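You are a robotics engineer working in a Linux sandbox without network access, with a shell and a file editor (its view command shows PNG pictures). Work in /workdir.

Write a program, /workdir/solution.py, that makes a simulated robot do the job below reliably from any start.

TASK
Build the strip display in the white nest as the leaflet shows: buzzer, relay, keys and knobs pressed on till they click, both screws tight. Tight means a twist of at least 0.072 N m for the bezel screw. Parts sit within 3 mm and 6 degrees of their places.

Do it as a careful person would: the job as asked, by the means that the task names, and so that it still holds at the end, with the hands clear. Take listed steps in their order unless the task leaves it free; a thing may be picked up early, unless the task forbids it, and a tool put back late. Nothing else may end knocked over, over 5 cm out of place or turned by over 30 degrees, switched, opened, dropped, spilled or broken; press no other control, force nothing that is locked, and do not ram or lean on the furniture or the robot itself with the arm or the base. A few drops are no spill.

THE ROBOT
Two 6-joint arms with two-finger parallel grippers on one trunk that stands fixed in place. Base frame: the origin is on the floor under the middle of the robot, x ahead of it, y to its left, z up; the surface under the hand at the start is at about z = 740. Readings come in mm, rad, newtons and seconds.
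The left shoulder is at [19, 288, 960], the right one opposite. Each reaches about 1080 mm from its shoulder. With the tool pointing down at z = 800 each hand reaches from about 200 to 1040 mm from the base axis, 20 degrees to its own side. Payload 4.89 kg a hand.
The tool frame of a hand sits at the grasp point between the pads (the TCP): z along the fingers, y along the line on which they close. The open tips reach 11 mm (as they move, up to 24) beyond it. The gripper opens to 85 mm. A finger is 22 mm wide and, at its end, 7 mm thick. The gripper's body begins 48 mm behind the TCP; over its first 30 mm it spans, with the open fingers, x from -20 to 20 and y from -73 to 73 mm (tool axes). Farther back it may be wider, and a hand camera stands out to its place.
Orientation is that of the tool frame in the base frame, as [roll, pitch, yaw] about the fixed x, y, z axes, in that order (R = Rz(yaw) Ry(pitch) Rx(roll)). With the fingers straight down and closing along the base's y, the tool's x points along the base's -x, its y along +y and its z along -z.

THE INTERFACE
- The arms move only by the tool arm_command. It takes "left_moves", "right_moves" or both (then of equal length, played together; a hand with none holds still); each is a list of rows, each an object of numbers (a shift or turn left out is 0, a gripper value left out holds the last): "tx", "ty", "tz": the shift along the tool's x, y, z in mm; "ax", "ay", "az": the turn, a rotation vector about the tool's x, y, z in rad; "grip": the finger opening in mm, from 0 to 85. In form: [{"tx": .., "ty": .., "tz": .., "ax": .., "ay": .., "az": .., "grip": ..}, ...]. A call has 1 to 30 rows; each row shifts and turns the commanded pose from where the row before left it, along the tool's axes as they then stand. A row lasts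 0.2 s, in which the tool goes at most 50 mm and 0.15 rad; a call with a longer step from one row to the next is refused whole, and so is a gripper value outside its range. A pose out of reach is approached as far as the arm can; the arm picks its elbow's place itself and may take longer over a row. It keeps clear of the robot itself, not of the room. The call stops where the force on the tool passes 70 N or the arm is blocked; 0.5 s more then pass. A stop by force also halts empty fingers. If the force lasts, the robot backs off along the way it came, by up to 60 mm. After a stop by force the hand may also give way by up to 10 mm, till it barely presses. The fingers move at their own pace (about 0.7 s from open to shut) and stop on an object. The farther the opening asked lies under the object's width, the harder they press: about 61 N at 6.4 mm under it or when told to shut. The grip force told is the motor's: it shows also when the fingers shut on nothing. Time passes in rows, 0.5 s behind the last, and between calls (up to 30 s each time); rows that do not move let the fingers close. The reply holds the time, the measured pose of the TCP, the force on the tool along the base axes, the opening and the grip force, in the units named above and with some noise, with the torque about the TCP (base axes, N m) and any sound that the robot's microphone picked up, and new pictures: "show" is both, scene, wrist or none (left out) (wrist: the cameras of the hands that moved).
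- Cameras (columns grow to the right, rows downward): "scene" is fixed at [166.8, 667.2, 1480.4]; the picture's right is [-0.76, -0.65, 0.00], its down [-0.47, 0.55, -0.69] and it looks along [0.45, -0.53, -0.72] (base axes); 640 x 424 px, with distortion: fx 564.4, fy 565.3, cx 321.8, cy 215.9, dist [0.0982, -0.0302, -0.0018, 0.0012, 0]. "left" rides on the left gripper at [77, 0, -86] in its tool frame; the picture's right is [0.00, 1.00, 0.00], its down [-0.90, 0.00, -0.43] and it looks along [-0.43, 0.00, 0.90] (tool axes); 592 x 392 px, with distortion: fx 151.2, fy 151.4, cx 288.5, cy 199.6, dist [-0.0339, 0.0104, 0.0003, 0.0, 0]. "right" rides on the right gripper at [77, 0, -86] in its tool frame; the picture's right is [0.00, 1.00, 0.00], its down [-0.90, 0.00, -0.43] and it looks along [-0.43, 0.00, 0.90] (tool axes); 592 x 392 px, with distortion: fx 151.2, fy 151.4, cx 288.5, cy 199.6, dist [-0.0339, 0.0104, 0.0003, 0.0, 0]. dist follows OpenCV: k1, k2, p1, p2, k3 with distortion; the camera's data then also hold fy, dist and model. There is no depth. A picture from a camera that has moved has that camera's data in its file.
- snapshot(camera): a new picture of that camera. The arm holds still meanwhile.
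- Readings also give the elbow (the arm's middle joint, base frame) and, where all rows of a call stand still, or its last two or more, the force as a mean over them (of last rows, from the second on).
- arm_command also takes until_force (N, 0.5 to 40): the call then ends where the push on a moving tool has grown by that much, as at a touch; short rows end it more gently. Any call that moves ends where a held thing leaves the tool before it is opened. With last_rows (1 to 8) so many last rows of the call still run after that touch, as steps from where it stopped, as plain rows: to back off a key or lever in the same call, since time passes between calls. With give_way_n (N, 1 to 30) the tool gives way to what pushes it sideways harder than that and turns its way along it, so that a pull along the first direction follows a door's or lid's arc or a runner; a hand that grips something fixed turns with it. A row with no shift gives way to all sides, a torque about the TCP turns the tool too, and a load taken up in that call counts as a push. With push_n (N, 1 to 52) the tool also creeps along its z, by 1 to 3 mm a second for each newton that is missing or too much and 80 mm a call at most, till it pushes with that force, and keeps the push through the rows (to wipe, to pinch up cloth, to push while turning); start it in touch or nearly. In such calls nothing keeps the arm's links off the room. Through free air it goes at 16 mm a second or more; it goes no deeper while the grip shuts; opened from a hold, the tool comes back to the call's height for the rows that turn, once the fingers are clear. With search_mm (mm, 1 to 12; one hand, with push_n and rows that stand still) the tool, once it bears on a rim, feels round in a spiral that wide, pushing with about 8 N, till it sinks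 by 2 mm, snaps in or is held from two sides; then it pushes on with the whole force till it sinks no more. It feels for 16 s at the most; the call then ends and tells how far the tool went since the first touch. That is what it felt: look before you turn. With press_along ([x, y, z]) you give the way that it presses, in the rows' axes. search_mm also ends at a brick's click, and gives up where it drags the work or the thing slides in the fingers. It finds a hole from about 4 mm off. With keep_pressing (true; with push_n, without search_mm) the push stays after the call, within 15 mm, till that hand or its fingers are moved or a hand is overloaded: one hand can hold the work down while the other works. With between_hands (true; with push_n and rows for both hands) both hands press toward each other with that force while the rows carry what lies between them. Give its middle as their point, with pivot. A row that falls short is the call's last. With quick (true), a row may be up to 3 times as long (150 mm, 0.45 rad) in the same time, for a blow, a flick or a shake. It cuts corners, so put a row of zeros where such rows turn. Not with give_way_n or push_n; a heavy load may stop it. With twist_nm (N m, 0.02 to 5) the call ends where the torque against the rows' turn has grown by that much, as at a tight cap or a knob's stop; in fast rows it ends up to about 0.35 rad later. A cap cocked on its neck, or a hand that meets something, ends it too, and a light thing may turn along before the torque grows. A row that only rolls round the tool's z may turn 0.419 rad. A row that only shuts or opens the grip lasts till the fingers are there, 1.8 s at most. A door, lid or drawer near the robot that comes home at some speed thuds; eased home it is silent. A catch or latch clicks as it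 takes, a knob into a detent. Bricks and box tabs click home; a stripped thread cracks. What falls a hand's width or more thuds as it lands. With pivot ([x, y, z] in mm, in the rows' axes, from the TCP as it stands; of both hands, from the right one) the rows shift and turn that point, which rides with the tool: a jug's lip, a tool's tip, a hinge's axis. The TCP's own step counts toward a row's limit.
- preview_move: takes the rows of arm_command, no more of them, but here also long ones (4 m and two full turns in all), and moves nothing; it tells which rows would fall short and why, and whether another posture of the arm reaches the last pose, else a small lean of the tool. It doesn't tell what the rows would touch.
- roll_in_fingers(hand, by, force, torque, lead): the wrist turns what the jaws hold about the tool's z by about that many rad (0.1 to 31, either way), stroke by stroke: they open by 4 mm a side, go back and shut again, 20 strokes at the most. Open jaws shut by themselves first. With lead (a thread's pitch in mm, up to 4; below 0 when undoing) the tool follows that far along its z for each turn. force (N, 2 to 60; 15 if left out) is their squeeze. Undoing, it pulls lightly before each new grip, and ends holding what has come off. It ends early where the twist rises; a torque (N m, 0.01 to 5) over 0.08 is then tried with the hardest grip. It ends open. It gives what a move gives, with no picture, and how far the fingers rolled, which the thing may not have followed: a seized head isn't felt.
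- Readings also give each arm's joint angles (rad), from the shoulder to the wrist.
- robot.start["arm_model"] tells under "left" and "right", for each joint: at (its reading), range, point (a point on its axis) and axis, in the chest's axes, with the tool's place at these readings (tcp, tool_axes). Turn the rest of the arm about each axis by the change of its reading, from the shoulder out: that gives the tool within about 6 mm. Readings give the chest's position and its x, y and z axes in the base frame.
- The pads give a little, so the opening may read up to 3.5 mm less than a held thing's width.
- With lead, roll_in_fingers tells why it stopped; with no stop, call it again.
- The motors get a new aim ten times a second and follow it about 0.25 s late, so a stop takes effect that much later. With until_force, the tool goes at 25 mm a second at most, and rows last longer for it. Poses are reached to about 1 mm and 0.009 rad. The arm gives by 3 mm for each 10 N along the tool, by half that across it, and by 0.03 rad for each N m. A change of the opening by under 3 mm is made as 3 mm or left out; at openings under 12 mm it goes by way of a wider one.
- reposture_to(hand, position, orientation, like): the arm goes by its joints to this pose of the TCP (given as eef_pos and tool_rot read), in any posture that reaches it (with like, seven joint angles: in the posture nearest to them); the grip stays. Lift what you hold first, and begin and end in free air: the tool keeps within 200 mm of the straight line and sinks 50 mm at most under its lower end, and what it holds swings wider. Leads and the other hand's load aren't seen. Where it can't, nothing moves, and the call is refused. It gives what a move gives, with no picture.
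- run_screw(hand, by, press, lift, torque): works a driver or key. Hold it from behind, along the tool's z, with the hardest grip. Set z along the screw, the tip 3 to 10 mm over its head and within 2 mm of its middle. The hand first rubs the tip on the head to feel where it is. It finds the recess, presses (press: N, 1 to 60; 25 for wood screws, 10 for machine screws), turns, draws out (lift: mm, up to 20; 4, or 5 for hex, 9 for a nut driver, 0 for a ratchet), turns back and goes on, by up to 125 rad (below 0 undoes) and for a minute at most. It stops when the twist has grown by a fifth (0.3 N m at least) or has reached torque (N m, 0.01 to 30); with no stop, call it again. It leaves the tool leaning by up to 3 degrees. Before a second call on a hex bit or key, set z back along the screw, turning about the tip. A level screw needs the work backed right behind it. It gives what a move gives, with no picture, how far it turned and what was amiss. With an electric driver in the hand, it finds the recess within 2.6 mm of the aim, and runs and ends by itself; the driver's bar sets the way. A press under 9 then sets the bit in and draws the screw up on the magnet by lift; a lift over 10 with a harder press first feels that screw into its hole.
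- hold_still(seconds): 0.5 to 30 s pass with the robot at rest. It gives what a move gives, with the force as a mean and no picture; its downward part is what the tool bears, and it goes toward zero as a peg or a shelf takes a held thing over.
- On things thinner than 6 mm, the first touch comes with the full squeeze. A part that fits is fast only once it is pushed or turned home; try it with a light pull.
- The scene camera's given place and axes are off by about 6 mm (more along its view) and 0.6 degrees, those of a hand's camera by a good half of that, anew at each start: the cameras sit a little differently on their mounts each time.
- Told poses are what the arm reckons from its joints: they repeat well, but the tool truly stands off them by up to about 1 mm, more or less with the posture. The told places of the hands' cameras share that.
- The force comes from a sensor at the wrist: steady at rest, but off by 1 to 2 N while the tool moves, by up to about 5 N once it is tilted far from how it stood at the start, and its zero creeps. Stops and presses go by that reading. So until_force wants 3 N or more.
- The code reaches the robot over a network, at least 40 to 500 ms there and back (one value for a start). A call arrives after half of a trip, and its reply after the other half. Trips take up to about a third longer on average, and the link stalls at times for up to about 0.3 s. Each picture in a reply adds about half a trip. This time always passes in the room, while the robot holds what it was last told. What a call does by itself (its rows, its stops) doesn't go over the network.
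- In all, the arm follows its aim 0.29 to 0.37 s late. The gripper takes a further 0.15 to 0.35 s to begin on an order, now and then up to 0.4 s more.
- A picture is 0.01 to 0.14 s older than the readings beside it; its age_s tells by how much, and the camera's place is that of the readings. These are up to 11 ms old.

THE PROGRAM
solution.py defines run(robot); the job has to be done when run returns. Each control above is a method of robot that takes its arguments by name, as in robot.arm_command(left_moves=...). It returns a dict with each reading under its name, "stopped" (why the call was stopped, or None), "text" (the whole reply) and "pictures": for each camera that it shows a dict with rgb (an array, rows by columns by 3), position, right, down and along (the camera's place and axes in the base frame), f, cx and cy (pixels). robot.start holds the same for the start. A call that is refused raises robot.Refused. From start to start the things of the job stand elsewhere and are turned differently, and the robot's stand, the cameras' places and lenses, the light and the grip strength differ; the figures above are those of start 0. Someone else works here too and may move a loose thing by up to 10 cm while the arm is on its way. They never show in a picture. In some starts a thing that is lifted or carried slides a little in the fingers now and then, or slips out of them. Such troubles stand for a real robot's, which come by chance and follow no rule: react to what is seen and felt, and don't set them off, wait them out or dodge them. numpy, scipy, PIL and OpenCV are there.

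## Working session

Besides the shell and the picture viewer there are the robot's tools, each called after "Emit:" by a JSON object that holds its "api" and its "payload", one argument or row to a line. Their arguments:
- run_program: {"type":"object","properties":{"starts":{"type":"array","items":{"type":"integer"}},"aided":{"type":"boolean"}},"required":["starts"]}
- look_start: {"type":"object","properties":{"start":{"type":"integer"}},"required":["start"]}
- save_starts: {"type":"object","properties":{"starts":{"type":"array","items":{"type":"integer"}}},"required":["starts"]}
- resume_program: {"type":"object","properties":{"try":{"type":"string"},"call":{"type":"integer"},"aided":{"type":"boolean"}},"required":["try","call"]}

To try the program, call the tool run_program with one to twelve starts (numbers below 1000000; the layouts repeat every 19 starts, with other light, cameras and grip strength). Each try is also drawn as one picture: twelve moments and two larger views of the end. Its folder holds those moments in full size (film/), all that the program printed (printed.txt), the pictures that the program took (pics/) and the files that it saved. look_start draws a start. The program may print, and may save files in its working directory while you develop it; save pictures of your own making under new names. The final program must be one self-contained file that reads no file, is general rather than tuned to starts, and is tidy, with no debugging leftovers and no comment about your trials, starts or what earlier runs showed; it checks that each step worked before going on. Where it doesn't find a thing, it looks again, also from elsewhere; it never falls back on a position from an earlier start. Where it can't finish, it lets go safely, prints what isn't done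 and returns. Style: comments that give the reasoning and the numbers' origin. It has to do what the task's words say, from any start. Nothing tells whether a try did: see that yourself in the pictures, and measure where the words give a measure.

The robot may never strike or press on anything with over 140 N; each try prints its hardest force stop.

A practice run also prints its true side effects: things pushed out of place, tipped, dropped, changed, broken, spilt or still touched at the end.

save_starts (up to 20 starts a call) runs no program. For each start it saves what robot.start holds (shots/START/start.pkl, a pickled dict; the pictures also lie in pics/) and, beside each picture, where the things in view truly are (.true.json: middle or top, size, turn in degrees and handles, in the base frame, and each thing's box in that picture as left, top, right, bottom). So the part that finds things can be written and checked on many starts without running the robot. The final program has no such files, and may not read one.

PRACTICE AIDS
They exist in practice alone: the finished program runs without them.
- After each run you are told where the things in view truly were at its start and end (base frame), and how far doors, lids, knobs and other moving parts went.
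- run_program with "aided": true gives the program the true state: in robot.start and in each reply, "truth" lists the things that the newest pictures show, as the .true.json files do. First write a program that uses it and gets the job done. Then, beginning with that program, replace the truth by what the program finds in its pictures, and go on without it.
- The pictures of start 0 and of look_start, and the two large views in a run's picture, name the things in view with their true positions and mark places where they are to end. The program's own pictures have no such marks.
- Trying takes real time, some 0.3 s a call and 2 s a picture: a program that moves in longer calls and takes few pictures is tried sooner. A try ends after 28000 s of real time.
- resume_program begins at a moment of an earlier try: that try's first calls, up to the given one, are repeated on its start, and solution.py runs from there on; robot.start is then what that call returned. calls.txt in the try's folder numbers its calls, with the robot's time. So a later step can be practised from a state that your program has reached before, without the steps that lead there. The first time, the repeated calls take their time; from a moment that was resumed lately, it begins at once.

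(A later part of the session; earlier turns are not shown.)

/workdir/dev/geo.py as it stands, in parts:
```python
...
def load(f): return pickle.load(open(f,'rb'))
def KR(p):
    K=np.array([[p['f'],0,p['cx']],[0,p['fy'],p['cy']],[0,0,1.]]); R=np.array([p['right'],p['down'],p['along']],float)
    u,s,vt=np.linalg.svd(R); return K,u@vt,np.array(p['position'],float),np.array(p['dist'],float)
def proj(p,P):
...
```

View /workdir/tmp/a.png

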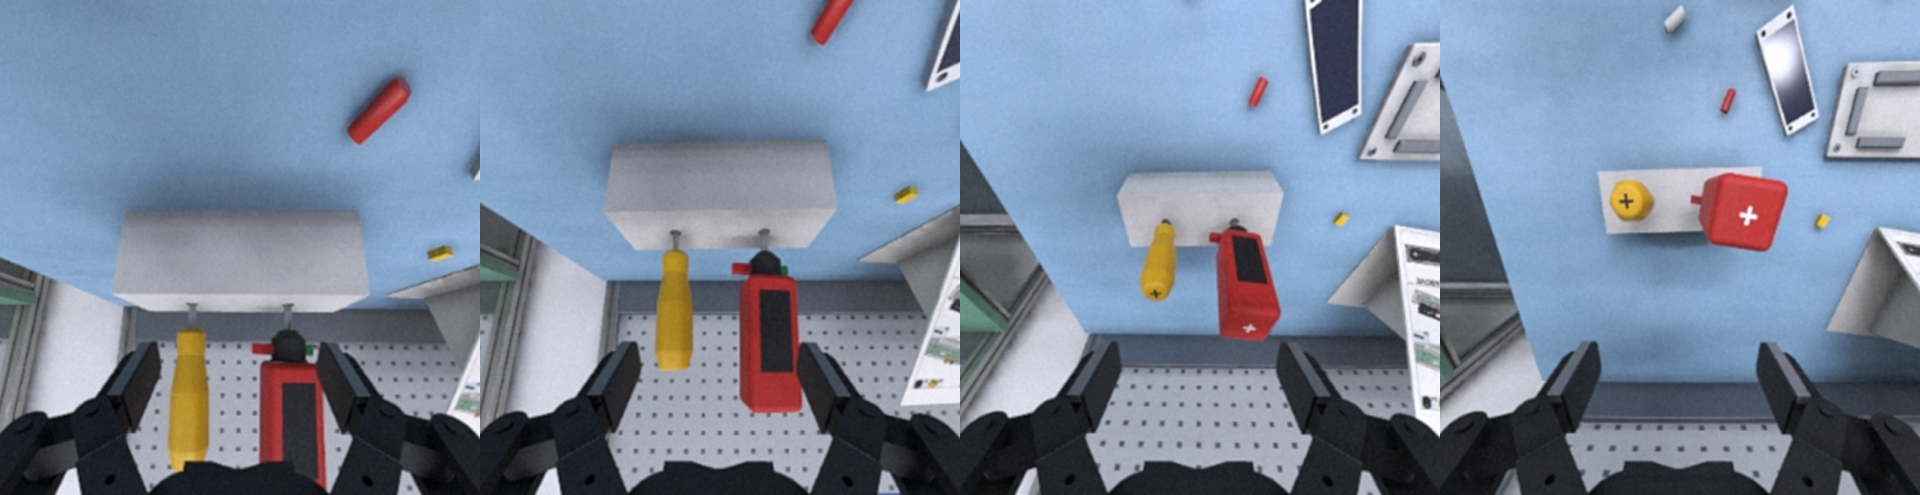

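View /workdir/tmp/b.png

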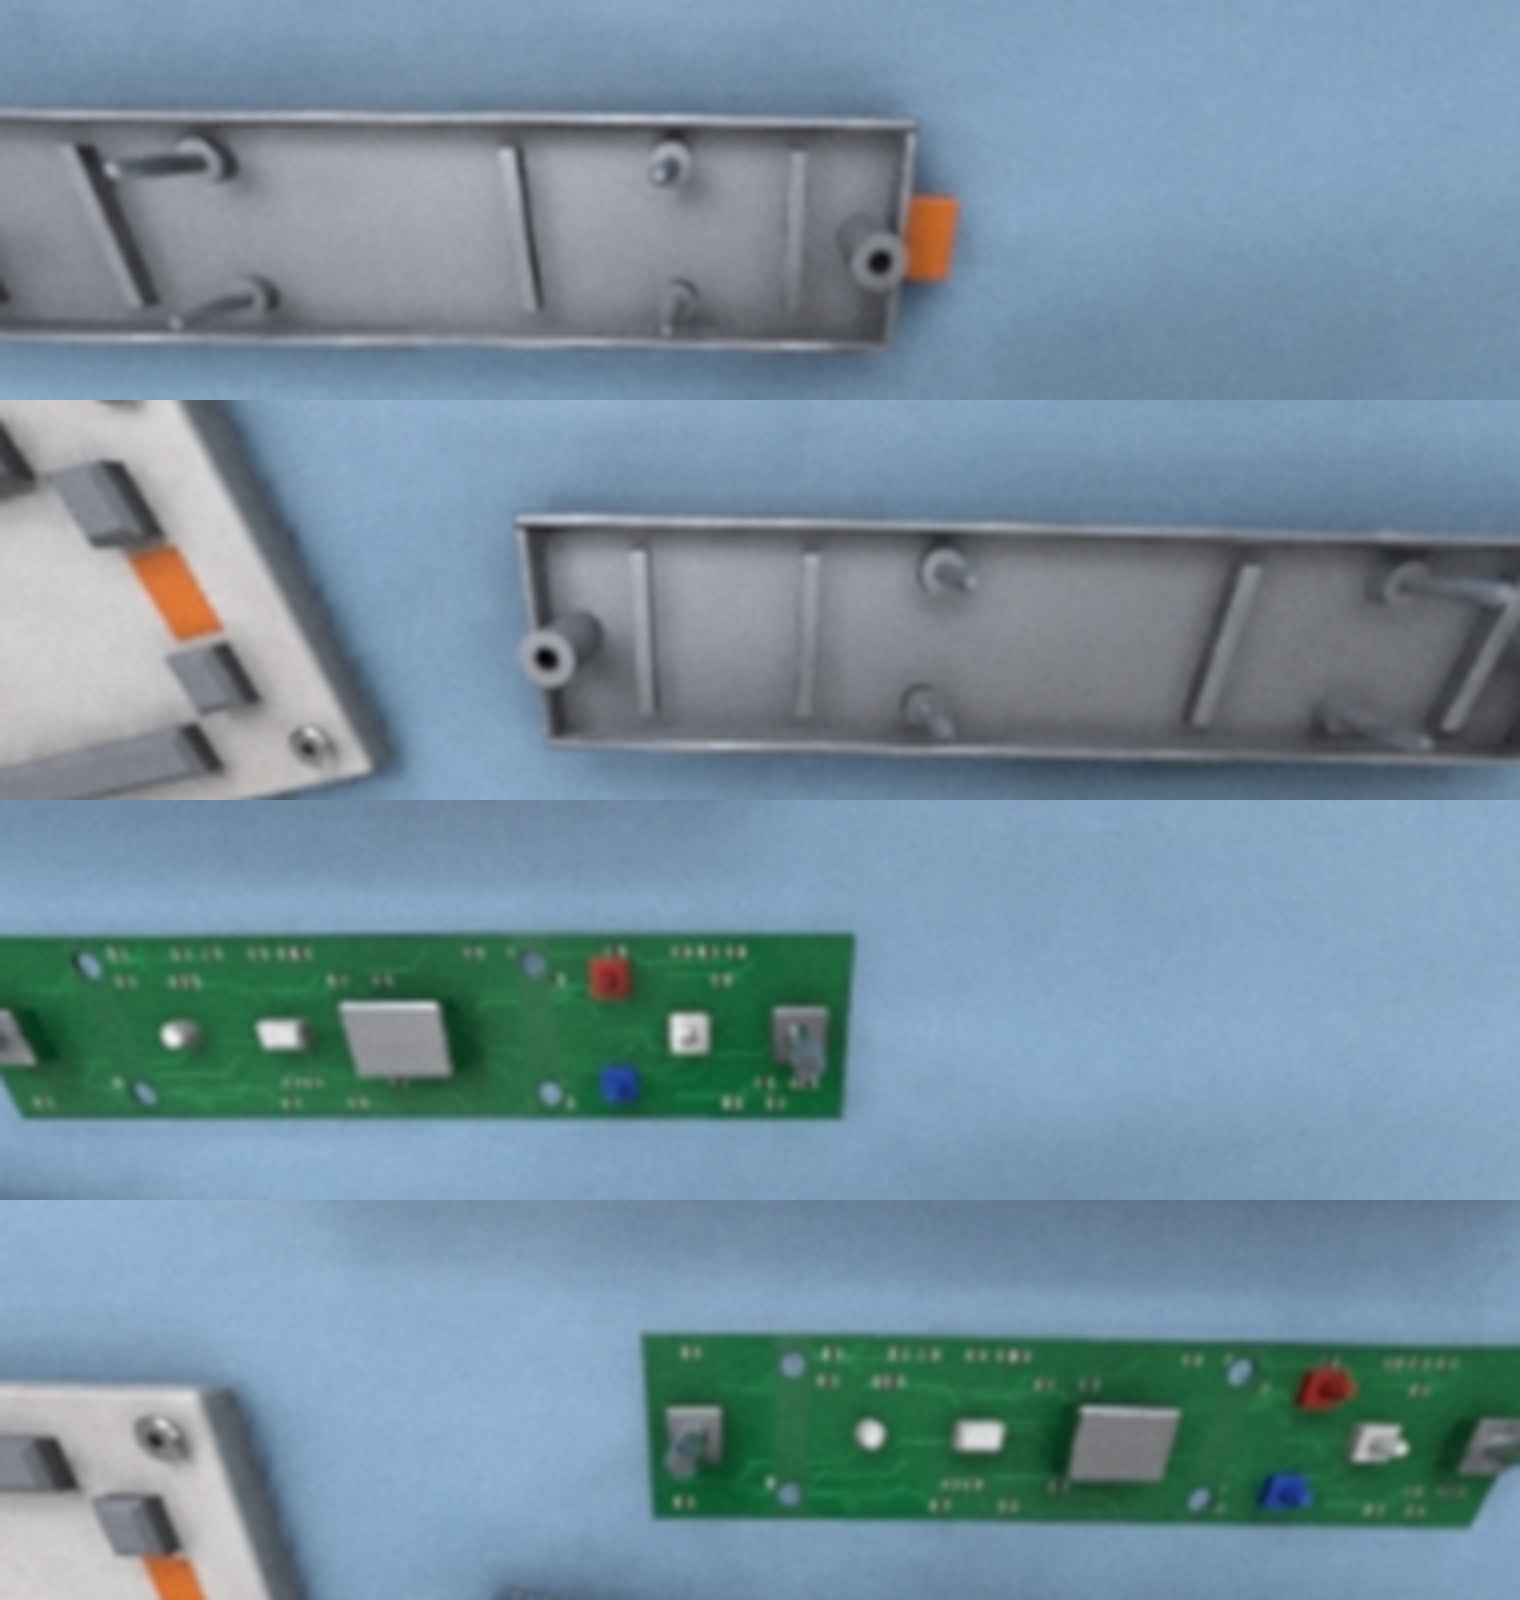

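```bash
cd /workdir; cat > tmp/v.py <<'E'
import sys,glob; sys.path.insert(0,'dev')
from geo import *
from scipy.spatial.transform import Rotation as Rot
np.set_printoptions(precision=3,suppress=True,linewidth=150)
for tag,fs in (('left',glob.glob('runs/004_start0/*.pkl')+glob.glob('runs/003_start0/*.pkl')),('right',glob.glob('runs/005_start0/[wrhd]*.pkl'))):
    D=[];A=[]
    for f in fs:
        p=load(f); K,R,c,d=KR(p); t,T=p['tcp']
        D.append(T.T@(c-t)); A.append(T.T@R.T)
    D=np.array(D); M=Rot.from_matrix(A).mean()
    print(tag,D.mean(0),D.std(0),M.as_matrix().T,(Rot.from_matrix(A)*M.inv()).as_rotvec().std(0)*1000)
    D=[]
    for f in fs:
        p=load(f); K,R,c,d=KR(p); t,T=p['tcp']; D.append(M.as_matrix()@R@(c-t))
    print(np.mean(D,0),np.std(D,0))
for i in (0,1,2,3,4,5,6):
    s=load(f'shots/{i}/start.pkl')
    for h in ('left','right'):
        p=s['pictures'][h]; K,R,c,d=KR(p); T=Rot.from_euler('xyz',s[h+'_tool_rot']).as_matrix()
        print(i,h,T.T@(c-s[h+'_eef_pos']),R[2]@T,R[0]@T,p['f'],p['fy'],p['cx'],p['cy'],d[:4])
E
python3 tmp/v.py
```

```text
left [ 76.469  -0.493 -86.649] [0.635 0.653 0.317] [[ 0.001  1.    -0.   ]
 [-0.903  0.001 -0.431]
 [-0.431  0.     0.903]] [1.112 0.904 0.66 ]
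[ 76.47   -0.493 -86.649] [0.633 0.641 0.292]
right [ 76.739  -0.469 -85.867] [0.441 0.295 0.208] [[ 0.001  1.    -0.001]
 [-0.902  0.001 -0.431]
 [-0.431  0.001  0.902]] [0.918 1.06  0.491]
[ 76.738  -0.469 -85.868] [0.415 0.286 0.204]
0 left [ 76.602  -0.94  -86.902] [-0.43   0.     0.903] [0.001 1.    0.   ] 151.2 151.4 288.5 199.6 [-0.034  0.01   0.     0.   ]
0 right [ 76.801  -1.087 -85.997] [-0.431  0.001  0.902] [-0.     1.    -0.001] 151.2 151.4 288.5 199.6 [-0.034  0.01   0.     0.   ]
1 left [ 76.2    -0.038 -86.8  ] [-0.43   0.     0.903] [-0.001  1.    -0.001] 151.2 151.4 288.5 199.6 [-0.034  0.01   0.     0.   ]
1 right [ 76.4    0.11 -86.1 ] [-0.43   0.001  0.903] [-0.001  1.    -0.001] 151.2 151.4 288.5 199.6 [-0.034  0.01   0.     0.   ]
2 left [ 76.826   0.706 -86.756] [-0.43   0.001  0.903] [-0.002  1.    -0.003] 151.2 151.4 288.5 199.6 [-0.034  0.01   0.     0.   ]
2 right [ 76.9     0.318 -86.1  ] [-0.43   0.001  0.903] [-0.002  1.    -0.002] 151.2 151.4 288.5 199.6 [-0.034  0.01   0.     0.   ]
3 left [ 74.7    0.08 -84.2 ] [-0.43  -0.002  0.903] [-0.001  1.     0.001] 151.2 151.4 288.5 199.6 [-0.034  0.01   0.     0.   ]
3 right [ 76.1   -0.23 -86.1 ] [-0.43  -0.001  0.903] [-0.001  1.     0.   ] 151.2 151.4 288.5 199.6 [-0.034  0.01   0.     0.   ]
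4 left [ 76.6     1.004 -86.8  ] [-0.431  0.001  0.902] [ 0.001  1.    -0.   ] 151.2 151.4 288.5 199.6 [-0.034  0.01   0.     0.   ]
4 right [ 77.7     0.497 -85.7  ] [-0.432  0.     0.902] [0.001 1.    0.   ] 151.2 151.4 288.5 199.6 [-0.034  0.01   0.     0.   ]
5 left [ 76.4     0.793 -86.601] [-0.431 -0.     0.902] [0. 1. 0.] 151.2 151.4 288.5 199.6 [-0.034  0.01   0.     0.   ]
5 right [ 77.1     0.496 -85.7  ] [-0.432 -0.001  0.902] [0.    1.    0.001] 151.2 151.4 288.5 199.6 [-0.034  0.01   0.     0.   ]
6 left [ 76.401   1.206 -86.799] [-0.43  -0.001  0.903] [0.001 1.    0.002] 151.2 151.4 288.5 199.6 [-0.034  0.01   0.     0.   ]
6 right [ 76.599   0.785 -86.101] [-0.431 -0.001  0.902] [-0.     1.     0.001] 151.2 151.4 288.5 199.6 [-0.034  0.01   0.     0.   ]
```

```bash
cd /workdir; cat > tmp/v.py <<'E'
import sys,glob; sys.path.insert(0,'dev')
from geo import *
from scipy.spatial.transform import Rotation as Rot
np.set_printoptions(precision=2,suppress=True,linewidth=150)
for tag,fs in (('left',sorted(glob.glob('runs/004_start0/*.pkl'))+sorted(glob.glob('runs/005_start0/[kb]*.pkl'))),('right',glob.glob('runs/005_start0/[wrhd]*.pkl'))):
    A=[];b=[]
    for f in fs:
        p=load(f); K,R,c,d=KR(p); t,T=p['tcp']
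        A.append(np.c_[T,np.eye(3)]); b.append(c-t)
    x=np.linalg.lstsq(np.vstack(A),np.hstack(b),rcond=1e-3)[0]; r=(np.vstack(A)@x-np.hstack(b)).reshape(-1,3); print(x,r.std(0))
    if tag=='left':
      for f,bb,a in list(zip(fs,b,A))[::2]:
        t,T=load(f)['tcp']; print(f[-12:],t,round(np.arctan2(-T[1,0],-T[0,0]),2),bb-T@[76.6,0,-86.6])
E
python3 tmp/v.py
```

```text
[ 76.81  -0.02 -80.02   0.27  -0.92   6.79] [0.17 0.16 0.15]
0/bezel0.pkl [556.8 384.9 795.3] -0.0 [-0.03 -0.81  0.05]
0/bezel2.pkl [557.1 224.6 794.5] -0.0 [ 0.06 -0.76  0.33]
0/bezel4.pkl [505.3 302.9 794.9] -1.57 [ 0.46 -0.47  0.45]
0/bezel6.pkl [504.8 307.6 795.1] 1.57 [ 0.09 -1.49  0.12]
0/board1.pkl [646.1 351.  794.8] 0.01 [ 0.24 -1.37  0.17]
0/board3.pkl [596.1 218.1 795. ] -1.55 [ 0.14 -0.64  0.33]
0/board5.pkl [593.  402.1 814.9] -2.84 [ 0.66 -0.94  0.06]
housing0.pkl [759.4 390.1 795.5] -0.22 [ 0.06 -0.68  0.4 ]
housing2.pkl [722.3 234.9 795.3] -0.22 [ 0.21 -1.03  0.55]
housing4.pkl [689.6 321.7 795.3] -1.79 [ 0.54 -0.89  0.05]
housing6.pkl [690.9 325.7 795.1] 1.34 [ 0.11 -0.94 -0.01]
t0/nest1.pkl [696.6  70.2 799.8] 0.0 [-0.   -0.84  0.1 ]
t0/nest3.pkl [644.5 -72.2 799.9] -1.57 [ 0.1  -0.87  0.25]
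t0/nest5.pkl [644.7  31.7 800.6] 1.57 [ 0.33 -0.9   0.2 ]
t0/nest7.pkl [607.9  22.3 814.4] 2.63 [ 0.7  -1.08  0.15]
t0/blue1.pkl [430.   65.1 762.4] 1.3 [ 0.17 -1.32  0.04]
t0/blue4.pkl [393.8  18.1 761.7] -2.59 [ 0.65 -0.79  0.25]
/buzzer1.pkl [726.5 118.7 774.9] 1.3 [ 0.16 -1.05  0.3 ]
/buzzer4.pkl [690.5  71.5 775. ] -2.6 [ 0.41 -0.7   0.  ]
t0/knob1.pkl [480.8 137.7 761.5] 1.3 [ 0.38 -0.86  0.04]
t0/knob4.pkl [443.8  90.7 762.3] -2.6 [ 0.28 -0.76  0.41]
[ 76.82  -0.03 -85.85   0.13  -0.64   0.04] [0.13 0.17 0.22]
```

```bash
cd /workdir
cat > dev/p1_vision.py <<'E'
# ----------------------------------------------------------------------------------------------
# Rigid motions (4 x 4, mm)
# ----------------------------------------------------------------------------------------------

def frame(shift=(0, 0, 0), turn=(0, 0, 0)):
    """The motion with that shift and that rotation vector."""
    T = np.eye(4)
    T[:3, :3] = cv2.Rodrigues(np.array(turn, float))[0]
    T[:3, 3] = shift
    return T


def at(x=0.0, y=0.0, z=0.0, yaw=0.0):
    return frame((x, y, z), (0, 0, yaw))


def inv(T):
    out = np.eye(4)
    out[:3, :3] = T[:3, :3].T
    out[:3, 3] = -T[:3, :3].T @ T[:3, 3]
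    return out


def apply(T, points):
    return np.asarray(points, float) @ T[:3, :3].T + T[:3, 3]


def rotvec(T):
    return Rotation.from_matrix(T[:3, :3]).as_rotvec()


def heading(v):
    return math.atan2(v[1], v[0])


def wrap(angle, period=2 * math.pi):
    return (angle + period / 2) % period - period / 2


def unit(v):
    v = np.asarray(v, float)
    return v / np.maximum(np.linalg.norm(v, axis=-1, keepdims=True), 1e-9)


def shifted(T, shift):
    """T moved along the base axes."""
    out = T.copy()
    out[:3, 3] += shift
    return out


# ----------------------------------------------------------------------------------------------
# Pictures
# ----------------------------------------------------------------------------------------------

class View:
    """A picture with its lens and the camera's pose (axes: right, down, along)."""

    def __init__(self, picture, tool=None, gap=None):
        self.rgb = np.ascontiguousarray(picture["rgb"][..., :3]).astype(np.float32)
        self.focal = np.array([picture["f"], picture.get("fy", picture["f"])], float)
        self.centre = np.array([picture["cx"], picture["cy"]], float)
        self.dist = np.array(picture.get("dist", np.zeros(5)), float)
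        u, _, vt = np.linalg.svd(np.array([picture["right"], picture["down"], picture["along"]], float).T)
        self.pose = np.eye(4)
        self.pose[:3, :3] = u @ vt
        self.pose[:3, 3] = picture["position"]
        self.tool, self.gap = tool, gap

    def pixels(self, q):
        """Pixels of points given in the camera's axes."""
        z = np.maximum(q[..., 2], 1e-3)
        x, y = np.clip(q[..., 0] / z, -4, 4), np.clip(q[..., 1] / z, -4, 4)
        k1, k2, p1, p2, k3 = self.dist
        r2 = x * x + y * y
        k = 1 + r2 * (k1 + r2 * (k2 + r2 * k3))
        bent = np.stack([x * k + 2 * p1 * x * y + p2 * (r2 + 2 * x * x),
                         y * k + p1 * (r2 + 2 * y * y) + 2 * p2 * x * y], -1)
        return bent * self.focal + self.centre

    def project(self, points):
        return self.pixels(apply(inv(self.pose), points))

    def inside(self, uv, margin=0):
        h, w = self.rgb.shape[:2]
        return ((uv[..., 0] >= margin) & (uv[..., 0] <= w - 1 - margin)
                & (uv[..., 1] >= margin) & (uv[..., 1] <= h - 1 - margin))

    def sample(self, uv, smooth=cv2.INTER_LINEAR):
        """Colours at an array of pixels (one or two axes before the last)."""
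        grid = np.asarray(uv, np.float32)
        flat = grid if grid.ndim == 3 else grid.reshape(-1, 1, 2)
        out = cv2.remap(self.rgb, flat, None, smooth, borderMode=cv2.BORDER_REPLICATE)
        return out.reshape(grid.shape[:-1] + (3,))


# ----------------------------------------------------------------------------------------------
# Shapes, and fitting their edges to pictures
# ----------------------------------------------------------------------------------------------

class Shape:
    """A part as boxes and upright cylinders, with the edges that show on it."""

    def __init__(self, step=3.0):
        self.step = step
        self.points, self.tangents, self.signs = np.zeros((0, 3)), np.zeros((0, 3)), np.zeros(0)
        self.boxes, self.cylinders, self.outlines = [], [], []

    def _add(self, points, tangents, sign):
        self.points = np.vstack([self.points, points])
        self.tangents = np.vstack([self.tangents, tangents])
        self.signs = np.r_[self.signs, np.full(len(points), sign)]
        return self

    def line(self, a, b, sign=0):
        """sign: 0 for any step in colour, 1 for a thin bright line."""
        a, b = np.array(a, float), np.array(b, float)
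        n = max(1, round(np.linalg.norm(b - a) / self.step - 0.4))
        return self._add(a + np.outer((np.arange(n) + 1) / (n + 1), b - a), np.tile(unit(b - a), (n, 1)), sign)

    def rect(self, x, y, z, length, width, sign=0):
        corners = [(x + i * length / 2, y + j * width / 2, z) for i, j in ((-1, -1), (1, -1), (1, 1), (-1, 1))]
        for i in range(4):
            self.line(corners[i], corners[(i + 1) % 4], sign)
        return self

    def circle(self, x, y, z, radius):
        n = 4 * max(2, round(math.pi / 2 * radius / self.step))
        a = np.arange(n) * 2 * math.pi / n
        return self._add(np.c_[x + radius * np.cos(a), y + radius * np.sin(a), np.full(n, z)],
                         np.c_[-np.sin(a), np.cos(a), np.zeros(n)], 0)

    def box(self, x, y, z0, z1, length, width, edges="top"):
        self.boxes.append([x - length / 2, y - width / 2, z0, x + length / 2, y + width / 2, z1])
        if "top" in edges:
            self.rect(x, y, z1, length, width)
        if "foot" in edges:
            self.rect(x, y, z0, length, width)
        if "side" in edges:
            for i in (-1, 1):
                for j in (-1, 1):
                    corner = (x + i * length / 2, y + j * width / 2)
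                    self.line((*corner, z0), (*corner, z1))
        return self

    def cylinder(self, x, y, z0, z1, radius, edges="top"):
        self.cylinders.append([x, y, z0, z1, radius])
        if "top" in edges:
            self.circle(x, y, z1, radius)
        if "foot" in edges:
            self.circle(x, y, z0, radius)
        if "side" in edges:
            self.outlines.append((x, y, z0, z1, radius))
        return self

    def edges(self, eye):
        """Points, tangents and kinds of the edges, with the cylinders' outlines as seen from eye."""
        extra = Shape(self.step)
        for x, y, z0, z1, radius in self.outlines:
            far = math.hypot(eye[0] - x, eye[1] - y)
            if far > 3 * radius:
                for side in (-1, 1):
                    a = heading((eye[0] - x, eye[1] - y)) + side * math.acos(radius / far)
                    foot = (x + radius * math.cos(a), y + radius * math.sin(a))
                    extra.line((*foot, z0), (*foot, z1))
        return (np.vstack([self.points, extra.points]), np.vstack([self.tangents, extra.tangents]),
                np.r_[self.signs, extra.signs])

    def hides(self, points, eye, grow=-0.03):
        """Which points (all in the shape's axes) lie behind its solids, these grown by so many mm."""
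        d = eye - points
        d = np.where(np.abs(d) < 1e-6, 1e-6, d)
        hidden = np.zeros(len(points), bool)
        for box in self.boxes:
            t0, t1 = (np.array(box[:3]) - grow - points) / d, (np.array(box[3:]) + grow - points) / d
            hidden |= np.maximum(np.minimum(t0, t1).max(1), 0) < np.minimum(np.maximum(t0, t1).min(1), 1)
        flat = (d[:, :2] ** 2).sum(1)
        for x, y, z0, z1, radius in self.cylinders:
            o = points[:, :2] - (x, y)
            mid = -(o * d[:, :2]).sum(1) / flat
            half = np.sqrt(np.maximum(mid ** 2 - ((o ** 2).sum(1) - (radius + grow) ** 2) / flat, 0))
            t0, t1 = (z0 - grow - points[:, 2]) / d[:, 2], (z1 + grow - points[:, 2]) / d[:, 2]
            hidden |= (np.maximum(np.maximum(mid - half, np.minimum(t0, t1)), 0)
                       < np.minimum(np.minimum(mid + half, np.maximum(t0, t1)), 1))
        return hidden


def seen_edges(view, shape, to_camera, covers):
    """The shape's edge points that the picture shows. covers: (shape, its pose in the camera's axes)."""
    eye = inv(to_camera)[:3, 3]
    points, tangents, signs = shape.edges(eye)
    q = apply(to_camera, points)
    uv = view.pixels(q)
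    along = view.pixels(apply(to_camera, points + 0.1 * tangents)) - uv
    keep = (q[:, 2] > 10) & view.inside(uv, 6) & ~shape.hides(points, eye)
    keep &= np.linalg.norm(along, axis=1) > 0.03 * view.focal[0] / np.maximum(q[:, 2], 10)
    for cover, pose in covers:
        back = inv(pose)
        keep &= ~cover.hides(apply(back, q), back[:3, 3], 1.2)
    along = unit(along)
    return np.flatnonzero(keep), points[keep], uv[keep], np.c_[-along[keep, 1], along[keep, 0]], signs[keep]


def find_edges(view, uv, normals, signs, reach):
    """How far along each normal, within reach pixels, the edge lies, and how strong it is."""
    if not len(uv):
        return np.zeros(0), np.zeros(0)
    s = np.arange(-reach - 3, reach + 3.01, 0.25)
    grid = uv[:, None] + s[None, :, None] * normals[:, None]
    along = np.c_[normals[:, 1], -normals[:, 0]][:, None]
    profile = sum(view.sample(grid + k * along, cv2.INTER_CUBIC) for k in (-0.8, 0, 0.8)) / 3
    slope = 4 * ndimage.gaussian_filter1d(profile, 2.0, axis=1, order=1)
    ridge = -16 * ndimage.gaussian_filter1d(profile.mean(2), 3.2, axis=1, order=2)
    strength = np.where(signs[:, None] == 1, 2 * ridge, np.sqrt((slope ** 2).mean(2)))
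    peak = np.zeros_like(strength, bool)
    peak[:, 1:-1] = (strength[:, 1:-1] >= strength[:, :-2]) & (strength[:, 1:-1] > strength[:, 2:])
    # Of several edges in reach, a strong and near one is taken.
    score = np.where(peak & (np.abs(s) <= reach), np.sqrt(np.maximum(strength, 0)) * np.exp(-(s / reach) ** 2), 0)
    best, rows = np.clip(score.argmax(1), 1, len(s) - 2), np.arange(len(uv))
    left, top, right = (strength[rows, best + k] for k in (-1, 0, 1))
    offset = s[best] + 0.125 * (left - right) / np.minimum(left - 2 * top + right, -1e-6)
    found = score[rows, best] > 0
    return np.where(found, offset, 0), np.where(found, top, 0)


@dataclass
class Fit:
    values: np.ndarray
    spread: np.ndarray      # of each value, from the scatter of the edges
    share: float            # of the edge points in view, those found within a pixel
    count: int              # edge points in view


def fit(scene, sigma, reaches=(6, 4, 2.5, 1.5, 1.5)):
    """Finds the values (start: zeros, expected size: sigma) that lay the shapes' edges on the pictures'.

    scene(values) lists (view, shape, the shape's pose in the camera's axes, covers)."""
    sigma = np.array(sigma, float)
    x = np.zeros(len(sigma))
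    info, share, count = np.diag(sigma ** -2.0), 0.0, 0
    for reach in reaches:
        marks, strengths = [], []
        for view, shape, pose, covers in scene(x):
            _, points, uv, normals, signs = seen_edges(view, shape, pose, covers)
            offset, strength = find_edges(view, uv, normals, signs, reach)
            marks.append((points, normals, uv + offset[:, None] * normals))
            strengths.append(strength)
        strength = np.concatenate(strengths)
        count = len(strength)
        if count < 4:
            return Fit(x, sigma, 0.0, count)

        def misses(values):
            return np.concatenate([((view.pixels(apply(pose, points)) - goal) * normals).sum(1)
                                   for (view, _, pose, _), (points, normals, goal) in zip(scene(values), marks)])

        r = misses(x)
        J = np.array([(misses(x + 1e-4 * np.eye(len(x))[i]) - r) / 1e-4 for i in range(len(x))]).T
        # The grain makes slopes of about 2 grey levels a pixel; an edge is placed to about 0.4 pixel.
        trust = np.clip((strength - 2) / 6, 0, 1) / 0.4 ** 2
        step = np.zeros(len(x))
        for scale in (reach, reach / 2, reach / 3, reach / 4, reach / 4):
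            w = trust / (1 + ((r + J @ step) / scale) ** 2)
            info = J.T @ (J * w[:, None]) + np.diag(sigma ** -2.0)
            step = -np.linalg.solve(info, J.T @ (w * r) + x / sigma ** 2)
        x = x + step
        share = float(np.mean((np.abs(r + J @ step) < 1) & (strength > 3)))
    return Fit(x, np.sqrt(np.diag(np.linalg.inv(info))), share, count)

E
cat > dev/p0_head.py <<'E'
import math
from dataclasses import dataclass

import cv2
import numpy as np
from scipy import ndimage
from scipy.spatial.transform import Rotation


E
cat > dev/off.py <<'E'
"offline helpers"
import pickle,glob,sys,os
exec(open('/workdir/dev/p0_head.py').read()); exec(open('/workdir/dev/p1_vision.py').read())
np.set_printoptions(precision=2,suppress=True,linewidth=170)
a_=math.asin(0.431)
MOUNT0=np.eye(4); MOUNT0[:3,:3]=np.array([[0,1,0],[-math.cos(a_),0,-math.sin(a_)],[-math.sin(a_),0,math.cos(a_)]]).T; MOUNT0[:3,3]=[76.8,0,-86.3]
def loadview(f):
    p=pickle.load(open(f,'rb')); v=View(p); T=v.pose@inv(MOUNT0); T[:3,3]=p['tcp'][0]; v.tool=T; v.gap=p['gap']; v.pose=T@MOUNT0; v.name=os.path.basename(f)[:-4]; return v
def cover(gap):
    s=Shape()
    for k in (-1,1):
        s.box(0,k*(gap/2+5),-18,25,24,11,''); s.box(0,k*(gap/2+14),-60,-16,40,36,'')
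    s.box(0,0,-100,-45,75,150,'')
    return s
def overlay(view,items,s=4,roi=None):
    im=view.rgb[...,::-1].astype(np.uint8); pts=[]
    for shape,pose,covers in items:
        _,points,uv,n,sg=seen_edges(view,shape,pose,covers); pts.append(uv)
    uv=np.vstack(pts)
    if roi is None: roi=[max(0,int(uv[:,0].min())-8),max(0,int(uv[:,1].min())-8),int(uv[:,0].max())+8,int(uv[:,1].max())+8]
    im=cv2.resize(im[roi[1]:roi[3],roi[0]:roi[2]],None,fx=s,fy=s,interpolation=cv2.INTER_CUBIC)
    for p in (uv-roi[:2]+.5)*s-.5: cv2.circle(im,(int(round(p[0]*16)),int(round(p[1]*16))),12,(255,0,255),-1,cv2.LINE_AA,4)
    return im
def stack(L,W=1900):
    rows=[];cur=[]
    for im in L:
        if cur and sum(c.shape[1] for c in cur)+im.shape[1]>W: rows.append(cur); cur=[]
        cur.append(im)
    rows.append(cur); out=[]
    w=max(sum(c.shape[1] for c in r) for r in rows)
    for r in rows:
        h=max(c.shape[0] for c in r); x=np.hstack([cv2.copyMakeBorder(c,0,h-c.shape[0],0,0,0) for c in r]); out.append(cv2.copyMakeBorder(x,0,0,0,w-x.shape[1],0))
    return np.vstack(out)
def ortho(view,T,w,h,s):
    a=(np.arange(int(w*s))+.5)/s-w/2; b=h/2-(np.arange(int(h*s))+.5)/s
    P=np.stack(np.broadcast_arrays(a[None],b[:,None],0.),-1)
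    return np.clip(view.sample(view.project(apply(T,P)),cv2.INTER_CUBIC),0,255)[...,::-1].astype(np.uint8)
def bundle(build,P,free,scene,sig,reaches=(5,3,2,1.5,1.5,1.5)):
    """build(P)->dict of shapes; scene(x)-> list of (view,key,pose,covers). fits x and P[free]"""
    P=dict(P); x=np.zeros(len(sig)); sig=np.r_[sig,[3.0]*len(free)]; P0=np.array([P[k] for k in free],float)
    for reach in reaches:
        S=build(P); marks=[];st=[]
        for view,key,pose,covers in scene(x):
            idx,points,uv,n,sg=seen_edges(view,S[key],pose,covers); off,s=find_edges(view,uv,n,sg,reach)
            marks.append((idx,inv(pose)[:3,3],n,uv+off[:,None]*n,len(S[key].edges(inv(pose)[:3,3])[0]))); st.append(s)
        st=np.concatenate(st)
        def mis(x,S):
            out=[]
            for (view,key,pose,_),(idx,eye,n,goal,N) in zip(scene(x),marks):
                pts=S[key].edges(eye)[0]; assert len(pts)==N
                out.append(((view.pixels(apply(pose,pts[idx]))-goal)*n).sum(1))
            return np.concatenate(out)
        r=mis(x,S); J=[(mis(x+1e-4*np.eye(len(x))[i],S)-r)/1e-4 for i in range(len(x))]
        for k in free:
            try: J.append((mis(x,build({**P,k:P[k]+1e-4}))-r)/1e-4)
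            except AssertionError: J.append((mis(x,build({**P,k:P[k]-1e-4}))-r)/-1e-4)
        J=np.array(J).T; trust=np.clip((st-2)/6,0,1)/.16; step=np.zeros(J.shape[1]); cur=np.r_[x,np.array([P[k] for k in free])-P0]
        for sc in (reach,reach/2,reach/3,reach/4,reach/4):
            w=trust/(1+((r+J@step)/sc)**2); info=J.T@(J*w[:,None])+np.diag(sig**-2.); step=-np.linalg.solve(info,J.T@(w*r)+cur/sig**2)
        x=x+step[:len(x)]
        for k,d in zip(free,step[len(x):]): P[k]+=d
        rr=r+J@step
    sd=np.sqrt(np.diag(np.linalg.inv(info)))
    print('n',len(rr),'share',np.mean((abs(rr)<1)&(st>3)).round(3),'mad',np.median(abs(rr[st>3])).round(3))
    print(' '.join(f'{k}={P[k]:.2f}({s:.2f})' for k,s in zip(free,sd[len(x):])))
    return x,P,sd
E
cat > tmp/nest.py <<'E'
exec(open('/workdir/dev/off.py').read())
V=[loadview(f'runs/004_start0/nest{i}.pkl') for i in range(8)]
P=dict(L=294,W=93,H=10,gx=84,gy=31.5,gl=60,gw=9,gh=16,ex=127,ew=9,el=46,sy=18,sl=13,ox=-126.5,ol=12,ow=17,lx=0,ly=-39.5,ll=68,lw=11)
def build(p):
    s=Shape(); s.box(0,0,0,p['H'],p['L'],p['W'])
    for i in(-1,1):
        for j in(-1,1): s.box(i*p['gx'],j*p['gy'],p['H'],p['gh'],p['gl'],p['gw'])
        s.box(-p['ex'],i*p['sy'],p['H'],p['gh'],p['ew'],p['sl'])
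    s.box(p['ex'],0,p['H'],p['gh'],p['ew'],p['el'])
    s.rect(p['ox'],0,p['H'],p['ol'],p['ow'])
    return {'n':s}
N0=at(636,-2,740,-1.575)
def scene(x):
    M=MOUNT0@frame(x[:3],x[3:6]); N=N0@at(x[6],x[7],0,x[8])
    return [(v,'n',inv(v.tool@M)@N,[(cover(v.gap),inv(M))]) for v in V]
sig=[4,4,4,.01,.01,.01,10,10,.05]
def build0(p):
    s=Shape(); s.box(0,0,0,p['H'],p['L'],p['W']); s.rect(p['ox'],0,p['H'],p['ol'],p['ow']); return {'n':s}
x,P,sd=bundle(build0,P,['L','W','ox','ol','ow'],scene,sig,(10,8,5,3,2,1.5))
print(x*[1,1,1,1e3,1e3,1e3,1,1,1e3],sd[:3])
MOUNT0=MOUNT0@frame(x[:3],x[3:6]); N0=N0@at(x[6],x[7],0,x[8]); print(MOUNT0,N0)
pickle.dump((MOUNT0,N0),open('tmp/m0.pkl','wb'))
S=build(P)
cv2.imwrite('tmp/a.png',stack([overlay(v,[(S[k],T,c)],4) for v,k,T,c in scene(x*0)[:2]]))
E
time python3 tmp/nest.py
```

```text
n 1582 share 0.996 mad 0.144
L=298.91(0.12) W=94.97(0.05) ox=-128.50(0.09) ol=11.84(0.13) ow=21.98(0.17)
[ 2.36  0.87 -2.59 -1.1   0.52 -6.17 -2.7  -0.93  3.58] [0.03 0.09 0.07]
[[  0.01  -0.9   -0.43  77.13]
 [  1.     0.01   0.     2.36]
 [  0.    -0.43   0.9  -89.01]
 [  0.     0.     0.     1.  ]] [[ -0.     1.     0.   635.08]
 [ -1.    -0.     0.     0.7 ]
 [  0.     0.     1.   740.  ]
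 [  0.     0.     0.     1.  ]]
real	0m0.895s
user	0m0.837s
sys	0m0.128s
```

View /workdir/tmp/a.png

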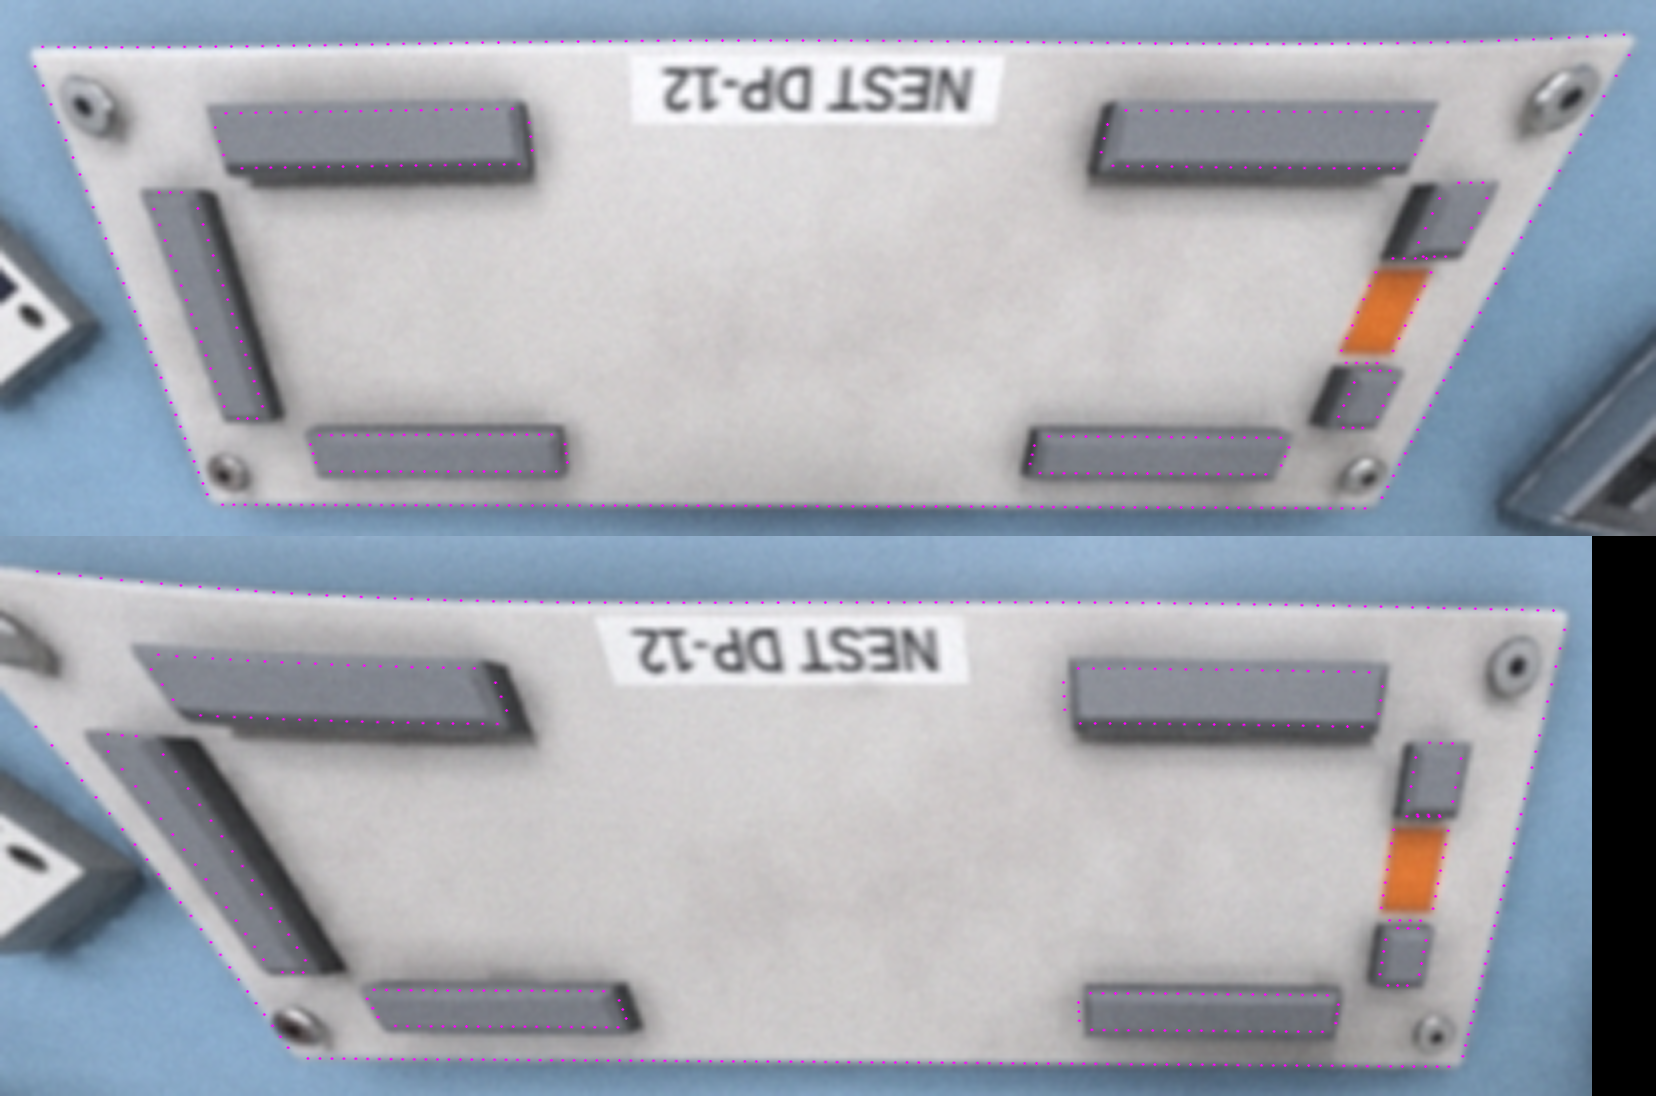

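```bash
cd /workdir; cat > tmp/parts.py <<'E'
exec(open('/workdir/dev/off.py').read())
import pickle
M0,N0=pickle.load(open('tmp/m0.pkl','rb'))
def lv(f):
    v=loadview(f); v.pose=v.tool@M0; return v
if __name__=='__main__':
  L=[]
  for f,T,w,h in (('housing1',at(690,324,750,math.radians(-103)),270,64),('board1',at(594,350,741.6,math.radians(91)),270,54),('bezel1',at(505,305,764,math.radians(-90)),270,68)):
    im=ortho(lv(f'runs/004_start0/{f}.pkl'),T,w,h,7)
    for x in range(-130,131,10):
        cv2.line(im,(int((x+w/2)*7),0),(int((x+w/2)*7),10),(0,0,255),1)
        if x%20==0: cv2.putText(im,str(x),(int((x+w/2)*7)-12,24),0,.45,(0,0,255),1)
    for y in range(-20,21,10): cv2.line(im,(0,int((h/2-y)*7)),(12,int((h/2-y)*7)),(0,0,255),1)
    L.append(im)
  cv2.imwrite('tmp/a.png',np.vstack(L))
E
python3 tmp/parts.py
```

```text
(no output)
```

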